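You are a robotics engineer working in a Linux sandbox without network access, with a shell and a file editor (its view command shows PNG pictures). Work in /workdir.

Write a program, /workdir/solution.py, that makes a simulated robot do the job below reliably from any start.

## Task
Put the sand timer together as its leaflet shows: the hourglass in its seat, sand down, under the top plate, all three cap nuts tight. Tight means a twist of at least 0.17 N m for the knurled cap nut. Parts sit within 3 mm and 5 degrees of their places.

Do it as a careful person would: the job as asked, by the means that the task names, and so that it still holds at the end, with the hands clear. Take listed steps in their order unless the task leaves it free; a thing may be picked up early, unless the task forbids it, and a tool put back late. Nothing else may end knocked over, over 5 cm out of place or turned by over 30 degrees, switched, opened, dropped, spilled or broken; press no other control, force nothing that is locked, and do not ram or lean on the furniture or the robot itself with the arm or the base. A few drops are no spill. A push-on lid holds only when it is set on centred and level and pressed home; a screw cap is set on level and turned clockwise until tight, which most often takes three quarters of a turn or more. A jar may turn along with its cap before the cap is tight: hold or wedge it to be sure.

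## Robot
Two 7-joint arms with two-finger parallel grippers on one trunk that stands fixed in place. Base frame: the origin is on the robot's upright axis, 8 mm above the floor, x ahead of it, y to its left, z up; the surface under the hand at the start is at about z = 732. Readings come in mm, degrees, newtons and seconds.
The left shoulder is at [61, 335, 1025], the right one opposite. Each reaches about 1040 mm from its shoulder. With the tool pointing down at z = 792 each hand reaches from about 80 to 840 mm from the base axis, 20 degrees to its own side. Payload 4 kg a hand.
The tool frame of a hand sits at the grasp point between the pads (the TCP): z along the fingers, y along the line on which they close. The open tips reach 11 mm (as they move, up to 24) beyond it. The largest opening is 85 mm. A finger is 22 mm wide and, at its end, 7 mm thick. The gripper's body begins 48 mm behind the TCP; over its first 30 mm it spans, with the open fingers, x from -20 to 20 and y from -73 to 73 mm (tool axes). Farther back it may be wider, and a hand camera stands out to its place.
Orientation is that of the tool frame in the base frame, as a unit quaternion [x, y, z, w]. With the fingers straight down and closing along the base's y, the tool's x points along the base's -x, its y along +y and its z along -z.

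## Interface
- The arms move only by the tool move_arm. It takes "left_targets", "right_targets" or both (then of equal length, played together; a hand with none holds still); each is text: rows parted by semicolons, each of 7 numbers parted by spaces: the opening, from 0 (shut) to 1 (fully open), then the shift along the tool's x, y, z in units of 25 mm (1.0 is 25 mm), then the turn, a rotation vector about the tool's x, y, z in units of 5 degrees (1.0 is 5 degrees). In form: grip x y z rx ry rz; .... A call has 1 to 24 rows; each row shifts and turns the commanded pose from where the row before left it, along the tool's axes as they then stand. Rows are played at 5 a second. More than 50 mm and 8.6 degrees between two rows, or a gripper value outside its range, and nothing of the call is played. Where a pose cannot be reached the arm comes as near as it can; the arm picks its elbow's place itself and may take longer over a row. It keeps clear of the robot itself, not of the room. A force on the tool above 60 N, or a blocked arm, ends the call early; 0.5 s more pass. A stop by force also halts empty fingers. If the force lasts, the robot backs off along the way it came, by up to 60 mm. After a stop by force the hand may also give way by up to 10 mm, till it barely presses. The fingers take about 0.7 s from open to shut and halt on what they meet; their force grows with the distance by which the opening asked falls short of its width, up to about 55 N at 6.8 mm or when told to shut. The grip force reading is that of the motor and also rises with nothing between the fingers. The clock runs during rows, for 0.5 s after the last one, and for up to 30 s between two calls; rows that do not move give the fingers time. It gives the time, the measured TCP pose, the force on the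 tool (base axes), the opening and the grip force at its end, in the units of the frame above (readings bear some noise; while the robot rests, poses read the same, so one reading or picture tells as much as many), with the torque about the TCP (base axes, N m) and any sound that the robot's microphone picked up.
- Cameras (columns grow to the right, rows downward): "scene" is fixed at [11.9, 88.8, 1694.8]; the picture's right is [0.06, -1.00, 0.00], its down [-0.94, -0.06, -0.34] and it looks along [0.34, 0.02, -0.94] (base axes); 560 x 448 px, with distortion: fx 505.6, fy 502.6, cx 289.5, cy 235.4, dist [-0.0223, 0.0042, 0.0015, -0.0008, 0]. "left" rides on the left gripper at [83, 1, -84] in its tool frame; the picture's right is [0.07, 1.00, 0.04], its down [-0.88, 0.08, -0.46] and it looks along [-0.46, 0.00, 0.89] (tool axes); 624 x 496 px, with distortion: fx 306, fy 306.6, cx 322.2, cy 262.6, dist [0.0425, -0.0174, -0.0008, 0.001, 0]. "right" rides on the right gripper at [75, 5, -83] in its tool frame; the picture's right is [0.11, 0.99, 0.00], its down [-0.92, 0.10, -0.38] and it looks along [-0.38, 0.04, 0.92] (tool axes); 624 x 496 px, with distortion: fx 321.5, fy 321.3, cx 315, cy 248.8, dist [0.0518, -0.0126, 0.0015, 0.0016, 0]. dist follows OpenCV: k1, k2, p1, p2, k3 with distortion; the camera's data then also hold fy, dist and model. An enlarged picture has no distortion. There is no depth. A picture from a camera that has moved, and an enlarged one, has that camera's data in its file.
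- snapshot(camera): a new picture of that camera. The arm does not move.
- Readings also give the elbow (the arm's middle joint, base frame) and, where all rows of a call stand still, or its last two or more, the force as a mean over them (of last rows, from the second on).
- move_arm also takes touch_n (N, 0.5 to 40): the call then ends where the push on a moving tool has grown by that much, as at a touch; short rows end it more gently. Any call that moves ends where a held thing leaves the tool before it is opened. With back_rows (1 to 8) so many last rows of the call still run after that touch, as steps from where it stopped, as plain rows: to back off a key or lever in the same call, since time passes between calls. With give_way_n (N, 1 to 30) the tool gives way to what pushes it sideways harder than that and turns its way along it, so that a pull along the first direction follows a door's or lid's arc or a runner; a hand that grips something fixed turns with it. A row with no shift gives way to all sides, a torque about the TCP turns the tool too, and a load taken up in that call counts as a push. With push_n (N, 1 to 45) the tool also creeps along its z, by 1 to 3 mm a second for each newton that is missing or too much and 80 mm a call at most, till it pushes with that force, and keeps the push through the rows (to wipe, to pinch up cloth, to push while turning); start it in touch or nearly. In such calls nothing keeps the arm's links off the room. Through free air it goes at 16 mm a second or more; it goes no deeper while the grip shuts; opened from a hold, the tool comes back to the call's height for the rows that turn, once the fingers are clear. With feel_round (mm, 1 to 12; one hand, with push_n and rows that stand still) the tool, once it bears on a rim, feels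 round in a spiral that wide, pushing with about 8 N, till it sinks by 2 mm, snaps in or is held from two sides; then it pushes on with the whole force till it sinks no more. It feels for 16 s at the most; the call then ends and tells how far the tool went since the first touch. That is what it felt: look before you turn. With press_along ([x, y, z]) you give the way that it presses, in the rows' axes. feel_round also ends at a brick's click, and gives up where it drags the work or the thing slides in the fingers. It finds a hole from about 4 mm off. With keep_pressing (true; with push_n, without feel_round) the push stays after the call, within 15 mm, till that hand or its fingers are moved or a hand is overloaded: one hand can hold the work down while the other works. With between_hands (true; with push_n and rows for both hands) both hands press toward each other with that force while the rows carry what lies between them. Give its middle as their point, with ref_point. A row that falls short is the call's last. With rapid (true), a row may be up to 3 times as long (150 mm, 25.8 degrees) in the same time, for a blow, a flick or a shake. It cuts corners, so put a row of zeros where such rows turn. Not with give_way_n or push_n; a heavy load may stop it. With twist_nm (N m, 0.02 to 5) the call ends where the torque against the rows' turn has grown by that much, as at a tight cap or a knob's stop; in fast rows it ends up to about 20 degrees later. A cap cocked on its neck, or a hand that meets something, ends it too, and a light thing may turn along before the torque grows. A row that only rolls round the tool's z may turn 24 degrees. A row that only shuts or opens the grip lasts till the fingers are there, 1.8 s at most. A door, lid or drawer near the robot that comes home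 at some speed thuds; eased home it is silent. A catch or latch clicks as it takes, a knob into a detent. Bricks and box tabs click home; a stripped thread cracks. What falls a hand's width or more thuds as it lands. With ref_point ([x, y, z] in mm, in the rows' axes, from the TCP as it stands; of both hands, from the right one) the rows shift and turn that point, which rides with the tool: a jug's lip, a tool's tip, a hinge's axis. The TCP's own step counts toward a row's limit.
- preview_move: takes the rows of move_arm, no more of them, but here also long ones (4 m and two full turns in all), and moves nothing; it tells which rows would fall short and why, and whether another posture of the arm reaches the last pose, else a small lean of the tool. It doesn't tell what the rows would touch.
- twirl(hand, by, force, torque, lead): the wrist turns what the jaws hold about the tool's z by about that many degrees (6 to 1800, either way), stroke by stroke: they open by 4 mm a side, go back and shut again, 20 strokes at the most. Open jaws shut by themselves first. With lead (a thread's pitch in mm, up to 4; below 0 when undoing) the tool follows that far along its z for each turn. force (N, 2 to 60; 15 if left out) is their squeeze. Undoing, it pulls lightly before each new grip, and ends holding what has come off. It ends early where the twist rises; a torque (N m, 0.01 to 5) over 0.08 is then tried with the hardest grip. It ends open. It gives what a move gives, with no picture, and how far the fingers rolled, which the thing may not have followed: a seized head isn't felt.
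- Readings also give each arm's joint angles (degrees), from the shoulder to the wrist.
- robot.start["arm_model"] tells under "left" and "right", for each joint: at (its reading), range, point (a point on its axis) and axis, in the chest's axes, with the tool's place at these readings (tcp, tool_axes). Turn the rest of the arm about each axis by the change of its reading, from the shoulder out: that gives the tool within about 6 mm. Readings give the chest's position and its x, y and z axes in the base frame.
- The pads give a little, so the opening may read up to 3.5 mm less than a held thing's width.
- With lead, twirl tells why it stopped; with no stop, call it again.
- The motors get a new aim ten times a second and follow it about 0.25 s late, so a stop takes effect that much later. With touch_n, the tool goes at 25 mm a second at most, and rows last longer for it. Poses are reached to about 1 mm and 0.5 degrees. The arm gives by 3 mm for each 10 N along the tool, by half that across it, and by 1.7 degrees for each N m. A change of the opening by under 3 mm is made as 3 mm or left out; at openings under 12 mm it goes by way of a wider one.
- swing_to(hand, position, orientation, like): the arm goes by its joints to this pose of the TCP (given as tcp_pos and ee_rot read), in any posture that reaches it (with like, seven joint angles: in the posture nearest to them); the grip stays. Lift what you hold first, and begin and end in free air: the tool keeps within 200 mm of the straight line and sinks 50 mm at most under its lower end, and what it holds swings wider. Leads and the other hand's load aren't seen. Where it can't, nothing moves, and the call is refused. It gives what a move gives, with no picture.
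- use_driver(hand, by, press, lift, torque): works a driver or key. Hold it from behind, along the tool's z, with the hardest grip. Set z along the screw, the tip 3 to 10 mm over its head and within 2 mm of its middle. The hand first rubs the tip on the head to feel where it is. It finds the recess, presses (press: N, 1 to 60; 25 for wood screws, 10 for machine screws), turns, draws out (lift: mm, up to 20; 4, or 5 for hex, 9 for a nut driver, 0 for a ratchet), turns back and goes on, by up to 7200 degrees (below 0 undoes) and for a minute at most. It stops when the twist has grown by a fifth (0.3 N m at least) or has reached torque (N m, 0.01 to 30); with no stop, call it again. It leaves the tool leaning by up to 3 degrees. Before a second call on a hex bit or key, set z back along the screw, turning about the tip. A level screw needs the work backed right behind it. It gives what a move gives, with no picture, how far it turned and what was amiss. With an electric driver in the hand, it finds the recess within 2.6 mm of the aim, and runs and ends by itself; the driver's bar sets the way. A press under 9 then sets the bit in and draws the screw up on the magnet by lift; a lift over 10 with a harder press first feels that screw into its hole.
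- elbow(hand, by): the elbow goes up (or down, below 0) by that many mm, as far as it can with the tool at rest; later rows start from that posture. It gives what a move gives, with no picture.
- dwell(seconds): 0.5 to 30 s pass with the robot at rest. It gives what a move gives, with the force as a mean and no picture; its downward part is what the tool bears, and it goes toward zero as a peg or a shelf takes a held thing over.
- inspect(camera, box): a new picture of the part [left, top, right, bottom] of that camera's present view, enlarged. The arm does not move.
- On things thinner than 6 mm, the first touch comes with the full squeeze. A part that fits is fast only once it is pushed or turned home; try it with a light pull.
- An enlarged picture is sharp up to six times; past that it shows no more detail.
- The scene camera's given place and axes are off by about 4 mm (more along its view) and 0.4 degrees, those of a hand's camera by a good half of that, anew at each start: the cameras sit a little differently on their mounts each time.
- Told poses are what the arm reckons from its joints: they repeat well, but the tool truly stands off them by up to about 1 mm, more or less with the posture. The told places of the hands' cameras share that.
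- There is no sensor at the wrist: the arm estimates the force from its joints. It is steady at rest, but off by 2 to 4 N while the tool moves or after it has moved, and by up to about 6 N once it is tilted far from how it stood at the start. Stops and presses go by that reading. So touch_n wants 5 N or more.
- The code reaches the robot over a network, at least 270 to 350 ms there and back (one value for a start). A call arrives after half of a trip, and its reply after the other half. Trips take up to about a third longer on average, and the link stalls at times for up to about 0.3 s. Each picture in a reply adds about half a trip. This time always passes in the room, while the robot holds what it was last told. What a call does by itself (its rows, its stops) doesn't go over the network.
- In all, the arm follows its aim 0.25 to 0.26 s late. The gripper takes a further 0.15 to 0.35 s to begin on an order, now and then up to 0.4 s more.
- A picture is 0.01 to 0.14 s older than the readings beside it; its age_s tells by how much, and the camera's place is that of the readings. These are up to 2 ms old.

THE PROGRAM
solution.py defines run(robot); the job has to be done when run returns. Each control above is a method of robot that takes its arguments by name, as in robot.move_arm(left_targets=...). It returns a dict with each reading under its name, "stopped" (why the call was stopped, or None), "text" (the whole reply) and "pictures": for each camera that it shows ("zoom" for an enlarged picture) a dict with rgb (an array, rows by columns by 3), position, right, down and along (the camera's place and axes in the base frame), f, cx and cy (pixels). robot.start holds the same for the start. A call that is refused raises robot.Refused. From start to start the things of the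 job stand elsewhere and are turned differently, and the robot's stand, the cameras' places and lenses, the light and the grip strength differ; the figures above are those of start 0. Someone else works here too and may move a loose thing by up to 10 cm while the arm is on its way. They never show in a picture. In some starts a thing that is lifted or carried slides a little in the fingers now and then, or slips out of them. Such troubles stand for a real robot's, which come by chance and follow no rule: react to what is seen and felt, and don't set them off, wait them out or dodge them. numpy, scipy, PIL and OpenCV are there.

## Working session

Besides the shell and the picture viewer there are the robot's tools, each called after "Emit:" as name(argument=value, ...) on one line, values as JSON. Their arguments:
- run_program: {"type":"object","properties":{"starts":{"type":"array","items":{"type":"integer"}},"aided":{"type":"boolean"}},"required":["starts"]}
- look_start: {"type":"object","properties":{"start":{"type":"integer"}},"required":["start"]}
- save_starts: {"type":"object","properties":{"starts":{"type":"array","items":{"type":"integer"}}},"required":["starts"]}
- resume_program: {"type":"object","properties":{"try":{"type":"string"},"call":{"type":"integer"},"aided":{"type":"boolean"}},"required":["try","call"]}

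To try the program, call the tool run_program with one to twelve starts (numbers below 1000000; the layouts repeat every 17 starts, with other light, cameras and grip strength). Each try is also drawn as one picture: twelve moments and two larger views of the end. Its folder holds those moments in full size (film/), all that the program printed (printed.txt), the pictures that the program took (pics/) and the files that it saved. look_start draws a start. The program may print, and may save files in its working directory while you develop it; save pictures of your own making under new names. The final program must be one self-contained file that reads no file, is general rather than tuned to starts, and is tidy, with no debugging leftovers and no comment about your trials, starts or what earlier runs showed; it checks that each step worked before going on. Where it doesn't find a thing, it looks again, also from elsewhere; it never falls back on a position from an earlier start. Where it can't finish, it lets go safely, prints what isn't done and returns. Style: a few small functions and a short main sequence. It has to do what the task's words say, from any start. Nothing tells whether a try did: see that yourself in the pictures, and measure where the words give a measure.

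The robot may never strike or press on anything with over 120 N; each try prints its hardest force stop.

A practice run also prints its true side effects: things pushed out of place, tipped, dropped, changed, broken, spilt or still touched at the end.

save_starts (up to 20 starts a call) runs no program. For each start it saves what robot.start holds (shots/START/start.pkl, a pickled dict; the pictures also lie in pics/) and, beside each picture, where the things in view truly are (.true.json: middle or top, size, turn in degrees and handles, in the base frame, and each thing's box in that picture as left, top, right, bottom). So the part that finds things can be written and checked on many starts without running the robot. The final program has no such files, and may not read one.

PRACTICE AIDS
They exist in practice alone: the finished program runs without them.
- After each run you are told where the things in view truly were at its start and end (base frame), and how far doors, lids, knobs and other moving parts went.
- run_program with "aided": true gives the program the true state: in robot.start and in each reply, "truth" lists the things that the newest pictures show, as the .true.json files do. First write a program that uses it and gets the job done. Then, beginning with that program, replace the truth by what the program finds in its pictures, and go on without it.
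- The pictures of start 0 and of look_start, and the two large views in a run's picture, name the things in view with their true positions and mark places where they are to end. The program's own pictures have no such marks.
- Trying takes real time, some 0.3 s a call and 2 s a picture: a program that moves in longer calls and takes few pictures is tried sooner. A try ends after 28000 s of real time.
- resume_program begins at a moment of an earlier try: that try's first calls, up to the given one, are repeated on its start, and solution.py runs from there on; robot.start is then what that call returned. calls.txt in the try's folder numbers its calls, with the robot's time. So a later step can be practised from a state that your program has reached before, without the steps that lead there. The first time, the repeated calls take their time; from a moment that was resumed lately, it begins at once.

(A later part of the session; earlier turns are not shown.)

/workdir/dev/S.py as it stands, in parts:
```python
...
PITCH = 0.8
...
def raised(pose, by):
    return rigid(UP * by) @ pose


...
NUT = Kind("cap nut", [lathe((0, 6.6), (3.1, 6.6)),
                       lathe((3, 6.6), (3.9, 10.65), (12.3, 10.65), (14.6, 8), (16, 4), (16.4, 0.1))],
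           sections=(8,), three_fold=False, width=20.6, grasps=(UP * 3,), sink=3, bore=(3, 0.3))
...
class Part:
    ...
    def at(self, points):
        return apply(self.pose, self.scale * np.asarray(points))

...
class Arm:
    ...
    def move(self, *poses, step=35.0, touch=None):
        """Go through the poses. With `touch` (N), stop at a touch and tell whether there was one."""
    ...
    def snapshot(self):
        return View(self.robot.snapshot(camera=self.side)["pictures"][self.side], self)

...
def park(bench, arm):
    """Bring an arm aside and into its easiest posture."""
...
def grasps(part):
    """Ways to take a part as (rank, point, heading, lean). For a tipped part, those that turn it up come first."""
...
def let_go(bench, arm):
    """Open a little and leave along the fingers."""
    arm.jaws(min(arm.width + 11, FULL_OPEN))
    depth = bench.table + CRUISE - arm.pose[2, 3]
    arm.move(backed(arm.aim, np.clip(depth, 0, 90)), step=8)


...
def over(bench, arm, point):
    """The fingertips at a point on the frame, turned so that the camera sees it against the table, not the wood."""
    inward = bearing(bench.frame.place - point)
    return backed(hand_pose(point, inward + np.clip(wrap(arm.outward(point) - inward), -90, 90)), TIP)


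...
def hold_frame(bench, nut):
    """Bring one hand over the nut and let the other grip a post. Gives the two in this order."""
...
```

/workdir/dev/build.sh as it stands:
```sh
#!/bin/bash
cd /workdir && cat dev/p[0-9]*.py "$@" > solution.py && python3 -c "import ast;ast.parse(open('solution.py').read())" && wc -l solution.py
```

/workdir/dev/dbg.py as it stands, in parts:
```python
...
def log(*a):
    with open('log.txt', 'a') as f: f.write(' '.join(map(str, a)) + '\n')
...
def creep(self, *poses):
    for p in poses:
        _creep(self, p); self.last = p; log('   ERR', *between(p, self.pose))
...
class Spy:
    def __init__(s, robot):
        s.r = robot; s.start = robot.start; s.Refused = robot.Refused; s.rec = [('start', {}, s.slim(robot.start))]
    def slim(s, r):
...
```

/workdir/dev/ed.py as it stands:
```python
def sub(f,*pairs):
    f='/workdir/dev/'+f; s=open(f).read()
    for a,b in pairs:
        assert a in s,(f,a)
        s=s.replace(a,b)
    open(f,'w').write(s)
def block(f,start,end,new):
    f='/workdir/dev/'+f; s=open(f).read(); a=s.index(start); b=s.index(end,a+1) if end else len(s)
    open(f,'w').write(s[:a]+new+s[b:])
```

Emit:
resume_program(try="020_start38", call=66)

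```text
start 38: the program crashed; ended at 138 s after 0 calls; force stops 0; side effects: none; picture: runs/021_start38/film.png
truly, at the start (base frame, mm): sand timer frame middle [476.0, -211.0, 824.0], turned 153.0 degrees; hourglass middle [369.0, -284.0, 809.0], turned -80.0 degrees; three-armed top plate middle [521.0, 99.0, 745.0], turned -140.0 degrees; knurled cap nut middle [444.0, -87.0, 747.0], turned 44.0 degrees; knurled cap nut middle [559.0, -56.0, 747.0], turned -23.0 degrees; knurled cap nut middle [493.0, -33.0, 747.0], turned -49.0 degrees; demo reel box middle [379.0, 251.0, 746.0], turned -38.0 degrees; business card box middle [510.0, 289.0, 746.0], turned 54.0 degrees; yellow video plug middle [537.0, -407.0, 744.0], turned -84.0 degrees; yellow video lead middle [423.0, -455.0, 741.0]; yellow video plug middle [545.0, -478.0, 744.0], turned -84.0 degrees; leaflet middle [740.0, -61.0, 871.0], turned -84.0 degrees; white sound plug middle [531.0, -539.0, 743.0], turned -34.0 degrees; red mailer right inner wall middle [368.0, 417.0, 740.0], turned to 0.0 degrees (shut 90.0, open 0.0)
truly, at the end (base frame, mm): sand timer frame middle [476.0, -211.0, 824.0], turned 153.0 degrees; hourglass middle [481.0, -210.0, 826.0], turned -138.0 degrees; three-armed top plate middle [521.0, 99.0, 745.0], turned -140.0 degrees; knurled cap nut middle [444.0, -87.0, 747.0], turned 44.0 degrees; knurled cap nut middle [559.0, -56.0, 747.0], turned -23.0 degrees; knurled cap nut middle [493.0, -33.0, 747.0], turned -49.0 degrees; yellow video plug middle [537.0, -407.0, 744.0], turned -84.0 degrees; leaflet middle [740.0, -61.0, 871.0], turned -84.0 degrees; red mailer right outer wall middle [350.0, 485.0, 740.0], turned to -0.0 degrees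 (shut 90.0, open 0.0); red mailer right back ear middle [435.0, 517.0, 740.0], turned to 0.0 degrees (shut 90.0, open 0.0); red mailer right wall top middle [359.0, 451.0, 740.0], turned to 0.0 degrees (shut 90.0, open 0.0); yellow video lead middle [423.0, -455.0, 741.0]; red mailer right inner wall middle [368.0, 417.0, 740.0], turned to 0.0 degrees (shut 90.0, open 0.0); red mailer middle [317.0, 614.0, 740.0], turned -75.0 degrees; red mailer back wall middle [405.0, 637.0, 740.0], turned to -0.0 degrees (shut 90.0, open 0.0); red mailer right front ear middle [261.0, 471.0, 740.0], turned to -0.0 degrees (shut 90.0, open 0.0)
truly, parts that move: red mailer right inner wall turns from 90 (shut) to 0 (open) degrees: 0 at the start, 0 to 0 on the way, 0 at the end; red mailer right wall top turns from 90 (shut) to 0 (open) degrees: 0 at the start, 0 to 0 on the way, 0 at the end; red mailer right outer wall turns from 90 (shut) to 0 (open) degrees: -0 at the start, -0 to -0 on the way, -0 at the end; red mailer right front ear turns from 90 (shut) to 0 (open) degrees: -0 at the start, -0 to -0 on the way, -0 at the end; red mailer right lid wing turns from 90 (shut) to 0 (open) degrees: 0 at the start, 0 to 0 on the way, 0 at the end; red mailer right back ear turns from 90 (shut) to 0 (open) degrees: 0 at the start, 0 to 0 on the way, 0 at the end; red mailer back wall turns from 90 (shut) to 0 (open) degrees: -0 at the start, -0 to -0 on the way, -0 at the end; red mailer front wall turns from 90 (shut) to 0 (open) degrees: 0 at the start, 0 to 0 on the way, 0 at the end
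Traceback (most recent call last):
  File "solution.py", line 1196, in run
    try: _run(spy)
         ~~~~^^^^^
  File "solution.py", line 1127, in run
    bench = Bench(robot)
  File "solution.py", line 607, in __init__
    self.robot, self.arms = robot, [Arm(robot, "left"), Arm(robot, "right")]
                                    ~~~^^^^^^^^^^^^^^^
  File "solution.py", line 488, in __init__
    self.first_view = View(start["pictures"][side], self)
                           ~~~~~~~~~~~~~~~~~^^^^^^
KeyError: 'left'
```

```bash
cd /workdir/dev; python3 - <<'E'
from ed import *
sub('dbg.py',("        s.r = robot; s.start = robot.start;","        for c in ('left', 'right'):\n            if c not in robot.start['pictures']: robot.start['pictures'][c] = robot.snapshot(camera=c)['pictures'][c]\n        s.r = robot; s.start = robot.start;"))
E
cat > recheck.py <<'E'

# ==== experiment: afterwards try each nut again with the asked twist, and log whether it turns
_install = install
def install(bench, part, put):
    _install(bench, part, put)
    if part is bench.nuts[-1]:
        for nut in bench.nuts:
            arm, holder = hold_frame(bench, nut)
            def yaws():
                return [(t['centre'], t['yaw']) for t in bench.robot.snapshot(camera=arm.side)['truth'] if 'nut' in t['name'] or 'frame' in t['name']]
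            try: log('BEFORE', yaws())
            except Exception as e: log('BEFORE', repr(e), bench.robot.snapshot(camera=arm.side)['truth'])
            pose = over(bench, arm, nut.at(NUT.grasps[0])); arm.opening = 34
            arm.creep(*[raised(pose, h) for h in (30, 18, 6, 0)])
            arm.reading = bench.robot.twirl(hand=arm.side, by=90, force=20, torque=0.17, lead=PITCH); arm.aim, arm.opening = arm.pose, 34
            arm.move(raised(pose, 60), step=10)
            try: log('AFTER', yaws())
            except Exception as e: log('AFTER', repr(e), bench.robot.snapshot(camera=arm.side)['truth'])
            let_go(bench, holder); park(bench, holder)
E
./build.sh dev/dbg.py dev/recheck.py
```

```text
1220 solution.py
```

Emit:
resume_program(try="020_start38", call=66, aided=true)

```text
start 38: the program ran to its end; ended at 870 s after 394 calls; force stops 0; side effects: none; picture: runs/022_start38/film.png
truly, at the start (base frame, mm): sand timer frame middle [476.0, -211.0, 824.0], turned 153.0 degrees; hourglass middle [369.0, -284.0, 809.0], turned -80.0 degrees; three-armed top plate middle [521.0, 99.0, 745.0], turned -140.0 degrees; knurled cap nut middle [444.0, -87.0, 747.0], turned 44.0 degrees; knurled cap nut middle [559.0, -56.0, 747.0], turned -23.0 degrees; knurled cap nut middle [493.0, -33.0, 747.0], turned -49.0 degrees; demo reel box middle [379.0, 251.0, 746.0], turned -38.0 degrees; business card box middle [510.0, 289.0, 746.0], turned 54.0 degrees; yellow video plug middle [537.0, -407.0, 744.0], turned -84.0 degrees; yellow video lead middle [423.0, -455.0, 741.0]; yellow video plug middle [545.0, -478.0, 744.0], turned -84.0 degrees; leaflet middle [740.0, -61.0, 871.0], turned -84.0 degrees; white sound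 plug middle [531.0, -539.0, 743.0], turned -34.0 degrees; red mailer right inner wall middle [368.0, 417.0, 740.0], turned to 0.0 degrees (shut 90.0, open 0.0)
truly, at the end (base frame, mm): sand timer frame middle [476.0, -211.0, 824.0], turned 153.0 degrees; hourglass middle [476.0, -210.0, 822.0], turned -134.0 degrees; three-armed top plate middle [521.0, 99.0, 745.0], turned -140.0 degrees; knurled cap nut middle [444.0, -87.0, 747.0], turned 44.0 degrees; knurled cap nut middle [559.0, -56.0, 747.0], turned -23.0 degrees; knurled cap nut middle [493.0, -33.0, 747.0], turned -49.0 degrees; red mailer right outer wall middle [350.0, 485.0, 740.0], turned to -0.0 degrees (shut 90.0, open 0.0); red mailer right back ear middle [435.0, 517.0, 740.0], turned to 0.0 degrees (shut 90.0, open 0.0); yellow video lead middle [423.0, -455.0, 741.0]; red mailer right wall top middle [359.0, 451.0, 740.0], turned to 0.0 degrees (shut 90.0, open 0.0); red mailer right inner wall middle [368.0, 417.0, 740.0], turned to 0.0 degrees (shut 90.0, open 0.0); red mailer middle [317.0, 614.0, 740.0], turned -75.0 degrees; red mailer back wall middle [405.0, 637.0, 740.0], turned to -0.0 degrees (shut 90.0, open 0.0); red mailer right front ear middle [261.0, 471.0, 740.0], turned to -0.0 degrees (shut 90.0, open 0.0); white sound lead middle [441.0, -647.0, 741.0]; white sound plug middle [531.0, -539.0, 743.0], turned -34.0 degrees
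truly, parts that move: red mailer right inner wall turns from 90 (shut) to 0 (open) degrees: 0 at the start, 0 to 0 on the way, 0 at the end; red mailer right outer wall turns from 90 (shut) to 0 (open) degrees: -0 at the start, -0 to -0 on the way, -0 at the end; red mailer right back ear turns from 90 (shut) to 0 (open) degrees: 0 at the start, 0 to 0 on the way, 0 at the end; red mailer right wall top turns from 90 (shut) to 0 (open) degrees: 0 at the start, 0 to 0 on the way, 0 at the end; red mailer back wall turns from 90 (shut) to 0 (open) degrees: -0 at the start, -0 to -0 on the way, -0 at the end; red mailer right front ear turns from 90 (shut) to 0 (open) degrees: -0 at the start, -0 to -0 on the way, -0 at the end; red mailer front wall turns from 90 (shut) to 0 (open) degrees: 0 at the start, 0 to 0 on the way, 0 at the end; red mailer lid turns from 90 (shut) to 0 (open) degrees: -0 at the start, -0 to -0 on the way, -0 at the end
Trouble: the hourglass is not where it was expected.
Trouble: the hourglass is not where it was expected.
Trouble: the hourglass is not where it was expected.
Trouble: the hourglass is not where it was expected.
Trouble: the hourglass is not where it was expected.
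Trouble: the hourglass is not where it was expected.
Trouble: the hourglass is not where it was expected.
Trouble: the hourglass is not where it was expected.
Trouble: the hourglass is not where it was expected.
Trouble: the hourglass is not where it was expected.
Trouble: the hourglass is not where it was expected.
Trouble: the hourglass is not where it was expected.
Not done: seat the hourglass, put the top plate on, fit and tighten nut 1, fit and tighten nut 2, fit and tighten nut 3.
```

View /tmp/a.png

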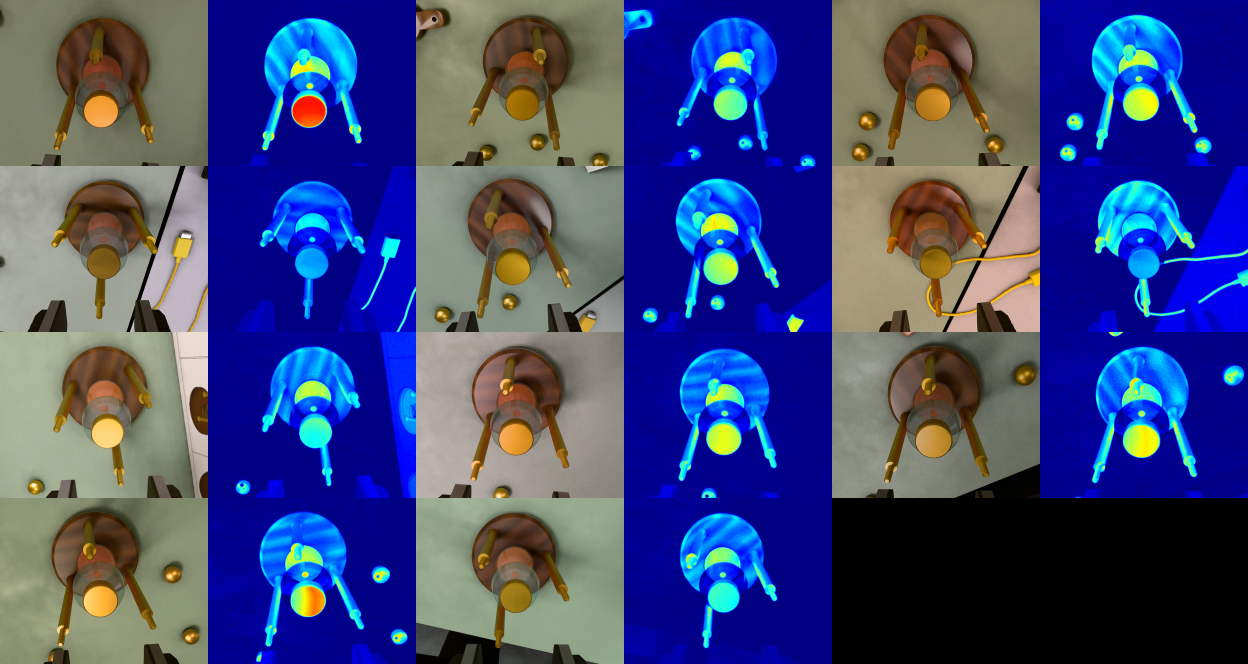

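```bash
cd /workdir; ls; ls dev; wc -l dev/p*.py; cat dev/build.sh; cat dev/p0*.py dev/p1*.py dev/p2*.py
```

```text
dev
pics
runs
shots
solution.py
start0
S.py
a.png
b.png
build.sh
cam.py
collect.py
dbg.py
ed.py
flip.py
lg.sh
lib0.py
m0.png
m1.png
mont.py
off.py
p0_head.py
p1_models.py
p2_view.py
p3_vision.py
p4_arm.py
p5_bench.py
p6_handling.py
p7_steps.py
recheck.py
replay.py
shape.py
t1.py
t10.py
t11.py
t12.py
t13.py
t14.py
t15.py
t16.py
t17.py
t18.py
t19.py
t2.py
t3.py
t4.py
t5.py
t6.py
t7.py
t8.py
t9.py
truth.py
   90 dev/p0_head.py
  130 dev/p1_models.py
   52 dev/p2_view.py
  203 dev/p3_vision.py
  121 dev/p4_arm.py
  203 dev/p5_bench.py
  130 dev/p6_handling.py
  206 dev/p7_steps.py
 1135 total
#!/bin/bash
cd /workdir && cat dev/p[0-9]*.py "$@" > solution.py && python3 -c "import ast;ast.parse(open('solution.py').read())" && wc -l solution.py
"""Assemble the sand timer: hourglass into its seat, top plate on, three cap nuts tight.

Lengths are in mm and angles in degrees. Poses are 4 x 4 matrices in the base frame.
"""
import itertools
from dataclasses import dataclass

import cv2
import numpy as np
from numpy.linalg import inv, norm
from scipy.ndimage import distance_transform_edt, gaussian_filter1d, map_coordinates, maximum_filter1d, uniform_filter1d
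from scipy.spatial import KDTree
from scipy.spatial.transform import Rotation

TABLE_GUESS = 740.0    # where the search begins; the true height is measured
TIP = 23.5             # the nearly shut fingertips lie this far beyond the TCP
WRIST = 309.0          # the wrist's centre lies this far behind the TCP
FULL_OPEN = 85.0
ROWS = 24              # the most that one call takes
CRUISE = 245.0         # TCP height over the table that clears the frame
CLUTTER = 100.0        # things that are not part of the job are taken to be this high
TOUCH, BUMP = 6, 10    # N: a touch that is looked for, and one that is not expected
TIGHT = 0.25           # N m, with a margin over the 0.17 asked for
PITCH = 0.8
UP = np.array([0.0, 0.0, 1.0])


class Trouble(Exception):
    """A step did not go as planned."""


# ---------------------------------------------------------------- geometry

def toward(angle):
    return np.array([np.cos(np.radians(angle)), np.sin(np.radians(angle)), 0.0])


def bearing(vector):
    return np.degrees(np.arctan2(vector[1], vector[0]))


def apart(points, place):
    """Level distance."""
    return norm((points - place)[..., :2], axis=-1)


def wrap(angle, period=360.0):
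    return (angle + period / 2) % period - period / 2


def rigid(shift=(0, 0, 0), turn=(0, 0, 0)):
    pose = np.eye(4)
    pose[:3, :3] = Rotation.from_rotvec(turn, degrees=True).as_matrix()
    pose[:3, 3] = shift
    return pose


def apply(pose, points):
    return np.asarray(points, float) @ pose[:3, :3].T + pose[:3, 3]


def between(first, second):
    """Shift and turn that lead from one pose to another, in the axes of the first."""
    step = inv(first) @ second
    return step[:3, 3], Rotation.from_matrix(step[:3, :3]).as_rotvec(degrees=True)


def raised(pose, by):
    return rigid(UP * by) @ pose


def at_height(pose, z):
    return raised(pose, z - pose[2, 3])


def backed(pose, by):
    return pose @ rigid((0, 0, -by))


def hand_pose(point, heading, lean=0.0):
    """Fingers down, camera on the side of `heading`; `lean` swings the fingers that way."""
    return rigid(point, UP * heading) @ rigid(turn=(180, 0, 0)) @ rigid(turn=(0, lean, 0))


def heading_of(pose):
    return bearing(pose[:3, 1]) + 90


def lean_of(pose):
    return np.degrees(np.arctan2(pose[2, 0], -pose[2, 2]))


# ---------------------------------------------------------------- models

def lathe(*profile, at=(0, 0)):
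    """A convex solid as its level circles (x, y, z, radius), from pairs of height and radius."""
    return [(at[0], at[1], z, radius) for z, radius in profile]


def plate_arm(angle):
    corners = [out * toward(angle) + side * toward(angle + 90) for out in (18, 43) for side in (-2, 2)]
    return [circle for at in corners for circle in lathe((0, 7.5), (11.6, 7.5), (12.6, 6.5), at=at)]


def rings(circles, count):
    ring = np.array([toward(angle) for angle in np.arange(count) * 360 / count])
    return np.vstack([(x, y, z) + radius * ring for x, y, z, radius in circles])


@dataclass(eq=False)
class Kind:
    """A kind of part at scale 1, with its origin at the middle of its underside."""
    name: str
    pieces: list           # convex solids of wood, brass or sand
    sections: tuple        # heights at which it is told from other things
    three_fold: bool       # else it is round
    width: float = 0       # between the fingers
    grasps: tuple = ()     # how far down the fingers may come
    sink: float = 0        # how far it goes down onto or into its place
    bore: tuple = ()       # the hole in its underside: its radius and the least contrast of its rim
    glass: tuple = ()      # clear solids, which matter only as obstacles

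    def __post_init__(self):
        self.outlines = [rings(piece, 48) for piece in self.pieces]
        self.surface = np.vstack([rings(np.linspace(low, high, 2 + int(norm(np.subtract(high, low)) / 8)), 16)
                                  for piece in (*self.pieces, *self.glass) for low, high in zip(piece, piece[1:])])
        self.height = self.surface[:, 2].max()


POST_ANGLES = (0, 120, 240)
POSTS = [40 * toward(angle) for angle in POST_ANGLES]
SEAT, BASE_TOP, WAIST, SHOULDER, PLATE_TOP, STUD_TIP = 12.4, 17.2, 77.0, 138.7, 151.3, 159.0

FRAME = Kind("frame", [lathe((3, 53.3), (13.5, 53.3), (BASE_TOP, 49))]
             + [lathe((BASE_TOP, 4.5), (SHOULDER, 4.5), at=post) for post in POSTS]
             + [lathe((SHOULDER, 2.35), (157.3, 2.35), (STUD_TIP, 1), at=post) for post in POSTS],
             sections=(9, 9, 60, 90, 120), three_fold=True, width=9.0)
HOURGLASS = Kind("hourglass", [lathe((118.8, 13.5), (128.7, 13.5), (130, 12.7)), lathe((0, 13.5), (11, 13.5)),
                               lathe((11, 12), (18, 18.4), (26.2, 20.7), (28.7, 21.1))],
                 sections=(25, 124), three_fold=False, width=26.2, grasps=(UP * 119.5,), sink=BASE_TOP - SEAT,
                 glass=(lathe((11, 13), (30, 22), (45, 18), (65, 4)), lathe((65, 4), (85, 18), (100, 22), (119, 13))))
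PLATE = Kind("top plate", [lathe((0, 22.2), (11.6, 22.2), (12.6, 21.2))] + [plate_arm(angle) for angle in POST_ANGLES],
             sections=(6,), three_fold=True, width=19.2, grasps=tuple(post + UP * 2.5 for post in POSTS),
             sink=STUD_TIP - SHOULDER, bore=(14.5, 0.1))
NUT = Kind("cap nut", [lathe((0, 6.6), (3.1, 6.6)),
                       lathe((3, 6.6), (3.9, 10.65), (12.3, 10.65), (14.6, 8), (16, 4), (16.4, 0.1))],
           sections=(8,), three_fold=False, width=20.6, grasps=(UP * 3,), sink=3, bore=(3, 0.3))


@dataclass(eq=False)
class Part:
    kind: Kind
    local: np.ndarray       # its pose on its carrier, or in the base frame if it has none
    scale: float = 1.0
    carrier: object = None  # the arm that holds it, or the frame that it sits on

    @property
    def pose(self):
        return self.carrier.pose @ self.local if self.carrier else self.local

    @property
    def place(self):
        return self.pose[:3, 3]

    @property
    def yaw(self):
        return bearing(self.pose[:3, 0])

    @property
    def upright(self):
        """1 if it stands, 0 if it lies on its side and -1 if it is upside down."""
        return round(self.pose[2, 2])

    @property
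    def middle(self):
        return self.at(UP * self.kind.height / 2)

    @property
    def surface(self):
        return self.at(self.kind.surface)

    @property
    def foot(self):
        return np.append(self.middle[:2], self.surface[:, 2].min())

    def at(self, points):
        return apply(self.pose, self.scale * np.asarray(points))

    def hand_to(self, carrier):
        self.local = inv(carrier.pose) @ self.pose if carrier else self.pose
        self.carrier = carrier


def resting(kind, scale, place, turned):
    """A part, turned as this pose is, that rests on a place."""
    part = Part(kind, turned, scale)
    return Part(kind, rigid(place - (part.place if kind is FRAME else part.foot)) @ turned, scale)


def standing(kind):
    return [rigid(turn=UP * yaw) for yaw in range(0, 120, 6 if kind.three_fold else 120)]


def lying(step):
    return [rigid(turn=UP * yaw) @ rigid(turn=(0, -90, 0)) for yaw in range(0, 360, step)]


def hand_boxes(opening):
    """The hand as boxes (middle, half size) in the tool frame. Its camera sees the first seven."""
    fingers = [((0, side * (opening / 2 + y), z), half) for side in (1, -1) for y, z, half in
               ((3.8, 2.5, (11, 3.8, 21)), (6.5, -3, (11, 6.5, 15)), (15, -32, (19, 15, 14)))]
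    return np.array(fingers + [((0, 0, -65), (20, 68, 20)), ((0, 0, -170), (25, 38, 95)), ((0, 0, -170), (38, 25, 95)),
                               ((24, 0, -103), (79, 20, 25)), ((58, 0, -155), (22, 48, 20)), ((0, 0, -310), (50, 50, 55))])


def clearance(poses, opening, points):
    """How near the hand comes to the points in any of these poses."""
    boxes = hand_boxes(opening)
    local = np.vstack([apply(inv(pose), points) for pose in poses])
    return norm(np.maximum(abs(local[:, None] - boxes[:, 0]) - boxes[:, 1], 0), axis=-1).min()
# ---------------------------------------------------------------- pictures

def table_colour(rgb):
    """The table is the greenest of the large, lit surfaces."""
    pixels = rgb[::4, ::4].reshape(-1, 3)
    lit = pixels[pixels.min(1) >= 0.5 * np.percentile(pixels.min(1), 85)] + 1
    tint = lit[:, 1] / lit[:, 0]
    return np.median(lit[tint >= np.percentile(tint, 60)], 0)


class View:
    """One picture of a hand's camera, with where the camera and the hand stood."""

    def __init__(self, picture, arm):
        self.arm, self.tool, self.opening = arm, arm.pose, arm.width
        self.rgb = np.asarray(picture["rgb"], np.float32)
        self.colour = self.rgb / table_colour(self.rgb)
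        self.excess = self.colour @ np.float32([1, -0.85, -0.15])
        self.warmth = self.excess / np.maximum(self.colour.sum(-1) + 0.3, 1.5)
        self.told = np.eye(4)
        self.told[:3] = np.transpose([picture[k] for k in ("right", "down", "along", "position")])
        self.focal = np.array([picture["f"], picture.get("fy", picture["f"])])
        self.centre = np.array([picture["cx"], picture["cy"]])
        self.dist = picture.get("dist", np.zeros(5))
        self.size = np.array(self.rgb.shape[1::-1])
        self.solid = np.where(self.cover([]), np.nan, np.clip((self.warmth - 0.04) / 0.05, 0, 1))

    def project(self, points):
        local = apply(inv(self.told @ self.arm.camera_error), points)
        depth = np.maximum(local[..., 2], 0.4 * np.hypot(local[..., 0], local[..., 1]) + 1)
        x, y = local[..., 0] / depth, local[..., 1] / depth
        k1, k2, p1, p2, _ = self.dist
        r2 = np.minimum(x * x + y * y, 2.5)
        gain = 1 + k1 * r2 + k2 * r2 * r2 + 2 * (p1 * y + p2 * x)
        return np.stack([x * gain + p2 * r2, y * gain + p1 * r2], -1) * self.focal + self.centre

    def sample(self, image, pixels):
        """The image at these pixels; nan outside."""
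        return map_coordinates(image, [pixels[..., 1], pixels[..., 0]], np.float32, order=1, cval=np.nan)

    def pixels_per_mm(self, point):
        return self.focal[0] / norm(point - self.told[:3, 3])

    def cover(self, parts):
        """1 where the picture shows the hand or one of these parts."""
        corners = np.array(list(itertools.product((-1, 1), repeat=3)))
        clouds = [apply(self.tool, middle + corners * (half + 1)) for middle, half in hand_boxes(self.opening)[:7]]
        clouds += [part.at(cloud) for part in parts for cloud in part.kind.outlines]
        mask = np.zeros(self.warmth.shape, np.uint8)
        for cloud in clouds:
            cv2.fillConvexPoly(mask, cv2.convexHull(self.project(cloud).round().astype(np.int32)), 1)
        return mask
```

```bash
cd /workdir; cat dev/p3*.py dev/p4*.py
```

```text
# ---------------------------------------------------------------- measuring

def silhouette(part, view):
    """Evenly spaced model points on the outlines of a part's pieces, with their normals in the picture."""
    spacing = max(3.0, 1.2 * view.pixels_per_mm(part.place))
    points, normals = [], []
    for cloud in part.kind.outlines:
        pixels = view.project(part.at(cloud))
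        hull = cv2.convexHull(pixels.astype(np.float32), returnPoints=False)[:, 0]
        hull = np.append(hull, hull[0])
        edges = np.diff(pixels[hull], axis=0)
        lengths = norm(edges, axis=1) + 1e-9
        ends = np.append(0, np.cumsum(lengths))
        marks = np.arange(0, ends[-1], spacing)
        points.append(np.transpose([np.interp(marks, ends, axis) for axis in cloud[hull].T]))
        normals.append((edges[:, ::-1] * (1, -1) / lengths[:, None])[np.searchsorted(ends, marks, "right") - 1])
    return np.vstack(points), np.vstack(normals)


def match_edges(part, view, cover, reach):
    """Pair the free stretches of a part's outline with warm-to-plain edges within `reach` mm."""
    points, normals = silhouette(part, view)
    pixels, zoom = view.project(part.at(points)), view.pixels_per_mm(part.place)
    free = sum(view.sample(cover, pixels + out * normals) for out in (2.5, 3 + 1.5 * zoom)) == 0
    points, normals, pixels = points[free], normals[free], pixels[free]
    span = max(2.5, reach * zoom)
    steps = np.arange(-span - 5, span + 5, 0.5)
    lines = pixels[:, None] + steps[:, None] * normals[:, None]
    slope = -gaussian_filter1d(view.sample(view.excess, lines), 2, order=1)
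    warmth = uniform_filter1d(np.nan_to_num(view.sample(view.warmth, lines)), 5)
    inner, outer = np.roll(warmth, 6, 1), np.roll(warmth, -8, 1)
    valid = (abs(steps) <= span) & (outer < 0.065) & (inner > outer + 0.025)
    best = np.argmax(np.nan_to_num(slope) * valid * (2 - (steps / span) ** 2), 1)
    found = valid[np.arange(len(best)), best]
    return points, normals, pixels + steps[best, None] * normals, found, max(0.8, 0.3 * zoom)


def adjust(change, slack, parts, views, scene, reach):
    """Find the change, of about `slack` in size, that lays the parts' outlines on the pictures' edges.

    Gives the share of the outline that then has an edge under it.
    """
    def misfit(amount):
        change(amount * slack)
        return np.concatenate([((view.project(part.at(points)) - edges) * normals).sum(1) / tolerance
                               for part, view, points, normals, edges, _, tolerance in pairs])

    amount, unit = np.zeros(len(slack)), np.eye(len(slack))
    for radius in np.geomspace(reach, 1.2, 6):
        covers = [view.cover(scene) for view in views]
        pairs = [(part, view, *match_edges(part, view, cover, radius))
                 for part in parts for view, cover in zip(views, covers)]
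        found = np.concatenate([pair[5] for pair in pairs])
        error, step = misfit(amount), np.zeros(len(slack))
        slopes = np.transpose([misfit(amount + 0.001 * nudge) - error for nudge in unit]) / 0.001
        for softness in (radius, radius, radius / 2, radius / 2, 1, 1):
            weight = 0.1 * found / (1 + ((error + slopes @ step) / max(softness, 1)) ** 2)
            step = -np.linalg.solve(slopes.T * weight @ slopes + unit, slopes.T * weight @ error + amount)
        amount += step
        error = misfit(amount)
    return np.sum(found & (abs(error) < 2.5)) / max(len(error), 12)


def moved(pose, change):
    return pose @ rigid(change[:3], change[3:6])


def fit(part, views, scene, slack, reach, resize=False):
    """Refine a part's pose; `slack` is the doubt in its three shifts and three turns."""
    def change(by):
        part.local, part.scale = moved(pose, by), scale + by[6]

    pose, scale = part.local, part.scale
    riders = [other for other in scene if other.carrier is part]
    return adjust(change, (*slack, 0.05 * resize), [part] + riders, views, scene, reach)


def level_slack(part, shift):
    """The slack of a part that can only slide and turn on a level face."""
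    up = abs(part.pose[2, :3]).round()
    return (*shift * (1 - up), *10 * up)


def shows_bore(part, view):
    """Whether the upper face of a part shows the rim of the hole that belongs underneath."""
    radius, contrast = part.kind.bore
    circles = lathe(*[(part.kind.height / 2, radius + out) for out in np.arange(-1.5, 1.6, 0.2)])
    pixels = view.project(part.middle + part.scale * rings(circles, 36))
    shade = view.sample(np.log(cv2.blur(view.rgb.sum(-1), (3, 3)) + 20), pixels).reshape(-1, 36)
    return np.median(abs(shade[3:] - shade[:-3]).max(0)) > contrast


def calibrate(frame, views, sized=False):
    """Find how the cameras sit on the hands, and with it the frame's pose, and its height and size unless `sized`."""
    def change(by):
        frame.local, frame.scale = moved(pose, by), scale + by[6]
        for arm, error, part in zip(arms, errors, by[7:].reshape(-1, 6)):
            arm.camera_error = moved(error, part)

    arms = list({view.arm.side: view.arm for view in views}.values())
    pose, scale, errors = frame.local, frame.scale, [arm.camera_error for arm in arms]
    slack = (10, 10, 0 if sized else 10, 0, 0, 10, 0 if sized else 0.05) + (1.5, 1.5, 2.5, 0.2, 0.2, 0.2) * len(arms)
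    return adjust(change, slack, [frame], views, [frame], 5)


# ---------------------------------------------------------------- searching the table

CELL = 2.5
LEAFLET_SLOPE = 1.96
LEAFLET_FACE = [(z / LEAFLET_SLOPE, y, z) for y in range(-225, 226, 15) for z in range(0, 271, 15)]
GRID = np.stack(np.meshgrid(np.arange(150, 950, CELL), np.arange(-500, 500, CELL), 0, indexing="ij"), -1)[:, :, 0]


def layer(views, z):
    """How surely each cell of the grid holds something warm at this height: most views have to agree."""
    seen = np.sort([view.sample(view.solid, view.project(GRID + UP * z)) for view in views], 0)
    count = np.isfinite(seen).sum(0)
    return np.nan_to_num(np.take_along_axis(seen, count[None] // 4, 0)[0]) * (count > 1)


def stencil(part, height):
    """A filter that answers to the part's section at this height with nothing warm around it."""
    inside = np.zeros((65, 65), np.float32)
    for cloud in part.kind.outlines:
        points = part.at(cloud)
        if points[:, 2].min() < height < points[:, 2].max():
            corners = ((points[:, 1::-1] / CELL + 32) * 8).round().astype(np.int32)
            cv2.fillConvexPoly(inside, cv2.convexHull(corners), 1, shift=3)
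    distance = distance_transform_edt(1 - inside) * CELL
    around, inside = (distance > 2.5) & (distance < 9), cv2.blur(inside, (3, 3)) ** 3
    return inside / inside.sum() - around / around.sum()


def search(kind, turns, views, floor, scale, allowed):
    """The likeliest poses of a kind of part that rests at this height, turned in one of these ways; best first."""
    guesses = [resting(kind, scale, UP * floor, turned) for turned in turns]
    heights = guesses[0].at(np.outer(kind.sections, UP))[:, 2]
    layers = [layer(views, z) for z in heights]
    scores = allowed * np.mean([[cv2.filter2D(cells, -1, stencil(guess, z)) for guess in guesses]
                                for cells, z in zip(layers, heights)], 0)
    for _ in range(12 if kind is NUT else 5):
        which, *cell = np.unravel_index(scores.argmax(), scores.shape)
        place = GRID[tuple(cell)]
        yield Part(kind, rigid(place) @ guesses[which].pose, scale)
        scores[:, apart(GRID, place) < 16] = 0


def off_the_posts(glass, frame):
    """In the frame only the hourglass's cap shows well. One that is too near a post for the bulb means a lean."""
    cap = glass.at(UP * HOURGLASS.height)
    post = min(frame.at(POSTS), key=lambda post: apart(post, cap))
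    if apart(post, cap) < 24.5 * glass.scale:
        glass.local = rigid(cap, 12 * toward(bearing(post - cap) + 90)) @ rigid(-cap) @ glass.local
    return glass


def find(kind, views, frame, allowed):
    """A part of this kind on the allowed cells, if the views show one: on the table, propped up or in the frame."""
    table, inside = frame.place[2], apart(GRID, frame.place) < 58 * frame.scale
    ways = [(turns, table, ~inside, 0) for turns in (standing(kind), lying(8))]
    if kind is HOURGLASS:
        ways += [(standing(kind), table + BASE_TOP * frame.scale, inside, (0, 0, 4, 0, 0, 0)),
                 (lying(8), table + 8, True, (8, 0, 0, 0, 12, 0))]
    if kind is PLATE:
        ways += [(standing(kind), table + 8, True, (0, 0, 8, 12, 12, 0))]
    for turns, floor, zone, freedom in ways:
        cells, best, found = allowed & zone, 0.85, None
        for trial in search(kind, turns, views, floor, frame.scale, cells):
            score = fit(trial, views, [frame, trial], np.add(level_slack(trial, 5), freedom), 6)
            if score > best and apart(GRID[cells], trial.middle).min(initial=np.inf) < CELL:
                best, found = score, trial
            if best > 0.93:
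                break
        if found:
            return off_the_posts(found, frame) if zone is inside else found
    return None


def free_room(views, table):
    """For each cell, the distance to the nearest one that does not look like bare table."""
    bare, seen = 0, 0
    for view in views:
        colour = cv2.blur(view.colour, (3, 3))
        plain = (np.ptp(colour, axis=-1) < 0.06) & (abs(colour.mean(-1) - 1) < 0.45)
        sample = view.sample(plain + 0 * view.solid, view.project(GRID + UP * table))
        bare, seen = bare + np.nan_to_num(sample), seen + np.isfinite(sample)
    return CELL * distance_transform_edt(cv2.blur(bare / (seen + 0.5), (3, 3)) > 0.4)


def find_leaflet(room, table):
    """The middle of the leaflet's front edge, where the bare table ends, with x pointing into it."""
    offsets = GRID[:181, :181] - GRID[90, 90]
    yaws, scores = range(-30, 31, 2), []
    for yaw in yaws:
        across, along = offsets @ toward(yaw), abs(offsets @ toward(yaw + 90))
        footprint = (along < 212) * ((abs(across + 20) < 20) - 0.5 * (abs(across - 60) < 60))
        scores.append(cv2.filter2D(np.float32(room > 0), -1, footprint, borderType=cv2.BORDER_CONSTANT))
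    which, *cell = np.unravel_index(np.argmax(scores), np.shape(scores))
    return rigid(GRID[tuple(cell)] + UP * table, UP * yaws[which])


# ---------------------------------------------------------------- arms

class Arm:
    """One arm with its gripper and camera."""

    def __init__(self, robot, side):
        start = robot.start
        self.robot, self.side, self.reading = robot, side, start
        self.sign = 1 if side == "left" else -1
        self.shoulder = np.add(start["chest position"], start["arm_model"][side]["point"][1])
        self.aim, self.opening, self.grasp_lean = self.pose, FULL_OPEN, 0
        self.camera_error = np.eye(4)
        self.first_view = View(start["pictures"][side], self)
        self.mount = inv(self.pose) @ self.first_view.told

    def read(self, name):
        return self.reading[f"{self.side}_{name}"]

    @property
    def pose(self):
        return rigid(self.read("tcp_pos"), Rotation.from_quat(self.read("ee_rot")).as_rotvec(degrees=True))

    @property
    def width(self):
        return self.read("gripper_width")

    def outward(self, place):
        return bearing(place - self.shoulder)

    def stretch(self, pose):
        """From the shoulder to the wrist."""
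        return apply(pose, (0, 0, -WRIST)) - self.shoulder

    def twist(self, pose):
        """Roughly how far the last joint stands from its middle."""
        return wrap(heading_of(pose) - bearing(self.stretch(pose)))

    def likes(self, pose, twist=125):
        stretch = self.stretch(pose)
        return norm(stretch[:2]) > 275 and norm(stretch) < 712 and abs(self.twist(pose)) <= twist

    def path(self, poses, step, turn=8.2):
        """Short steps along straight legs through the poses, turning the way that the wrist allows."""
        path, joint = [self.aim], -self.sign * self.read("joint angles")[6]
        twist = joint + wrap(self.twist(self.aim) - joint)
        for begin, goal in zip((self.aim, *poses), poses):
            spin = wrap(heading_of(goal) - heading_of(begin))
            twist += spin - wrap(bearing(self.stretch(goal)) - bearing(self.stretch(begin)))
            if abs(spin) > 5:
                spin, twist = spin + wrap(twist) - twist, wrap(twist)
            shift, tilt = goal[:3, 3] - begin[:3, 3], between(rigid(turn=UP * spin) @ begin, goal)[1]
            count = int(max(norm(shift) / step, np.hypot(spin, norm(tilt)) / turn)) + 1
            for share in np.arange(1, count + 1) / count:
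                path.append(rigid(turn=UP * spin * share) @ begin @ rigid(turn=tilt * share))
                path[-1][:3, 3] = begin[:3, 3] + shift * share
        return path

    def targets(self, path):
        steps = [between(first, second) for first, second in zip(path, path[1:])]
        rows = [(self.opening / FULL_OPEN, *shift / 25, *turn / 5) for shift, turn in steps]
        return {f"{self.side}_targets": "; ".join(" ".join(f"{value:.5f}" for value in row) for row in rows)}

    def reaches(self, *poses):
        path = self.path(poses, 35)
        path = [path[round(index)] for index in np.linspace(0, len(path) - 1, min(len(path), ROWS + 1))]
        return "short" not in self.robot.preview_move(**self.targets(path))["text"]

    def swing(self, pose, posture):
        quaternion = Rotation.from_matrix(pose[:3, :3]).as_quat().tolist()
        self.reading = self.robot.swing_to(hand=self.side, position=pose[:3, 3].tolist(), orientation=quaternion, like=posture)
        self.aim = self.pose if self.reading["stopped"] else pose

    def move(self, *poses, step=35.0, touch=None):
        """Go through the poses. With `touch` (N), stop at a touch and tell whether there was one."""
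        path, options = self.path(poses, step), {"touch_n": touch} if touch else {}
        for first in range(0, len(path) - 1, ROWS):
            self.reading = self.robot.move_arm(**self.targets(path[first:first + ROWS + 1]), **options)
            why = self.reading["stopped"]
            if why or "out of reach" in self.reading["text"]:
                self.aim = self.pose
                if touch and why and "as was asked" in why:
                    return True
                raise Trouble(f"the {self.side} arm did not arrive: {why or 'out of reach'}")
        self.aim = poses[-1]
        return False

    def creep(self, *poses):
        """Go slowly through the poses, each leg making up for the error that the last one left."""
        for pose in poses:
            aim = pose @ inv(self.pose) @ self.aim
            if self.move(backed(aim, 5), backed(aim, 2.5), aim, step=5, touch=BUMP):
                raise Trouble(f"the {self.side} hand met something on its way")

    def feel(self, depth):
        """Go straight down until something is touched. Tells whether it was."""
        return self.move(raised(self.aim, -depth), step=max(1.5, depth / (ROWS - 1)), touch=TOUCH)

    def screw(self, angle):
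        """Turn what lies between the jaws clockwise. Tells whether it came tight."""
        self.reading = self.robot.twirl(hand=self.side, by=angle, force=20, torque=TIGHT, lead=PITCH)
        self.aim, self.opening = self.pose, self.width
        return "rose to the torque asked" in self.reading["text"]

    def jaws(self, opening):
        self.opening = opening
        self.move(*[self.aim] * 3)

    def snapshot(self):
        return View(self.robot.snapshot(camera=self.side)["pictures"][self.side], self)

    def close_up(self, points):
        """An enlarged picture that takes in the points."""
        lens = self.first_view
        pixels = lens.project(apply(lens.tool @ inv(self.pose), points))
        low, high = (np.clip(v, 0, lens.size) for v in (pixels.min(0), pixels.max(0)))
        half = lens.size / 2 * np.clip(np.max((high - low + 36) / lens.size), 1 / 6, 0.98)
        middle = np.clip((low + high) / 2, half, lens.size - half)
        box = [int(round(v)) for v in (*(middle - half), *(middle + half))]
        return View(self.robot.inspect(camera=self.side, box=box)["pictures"]["zoom"], self)
```

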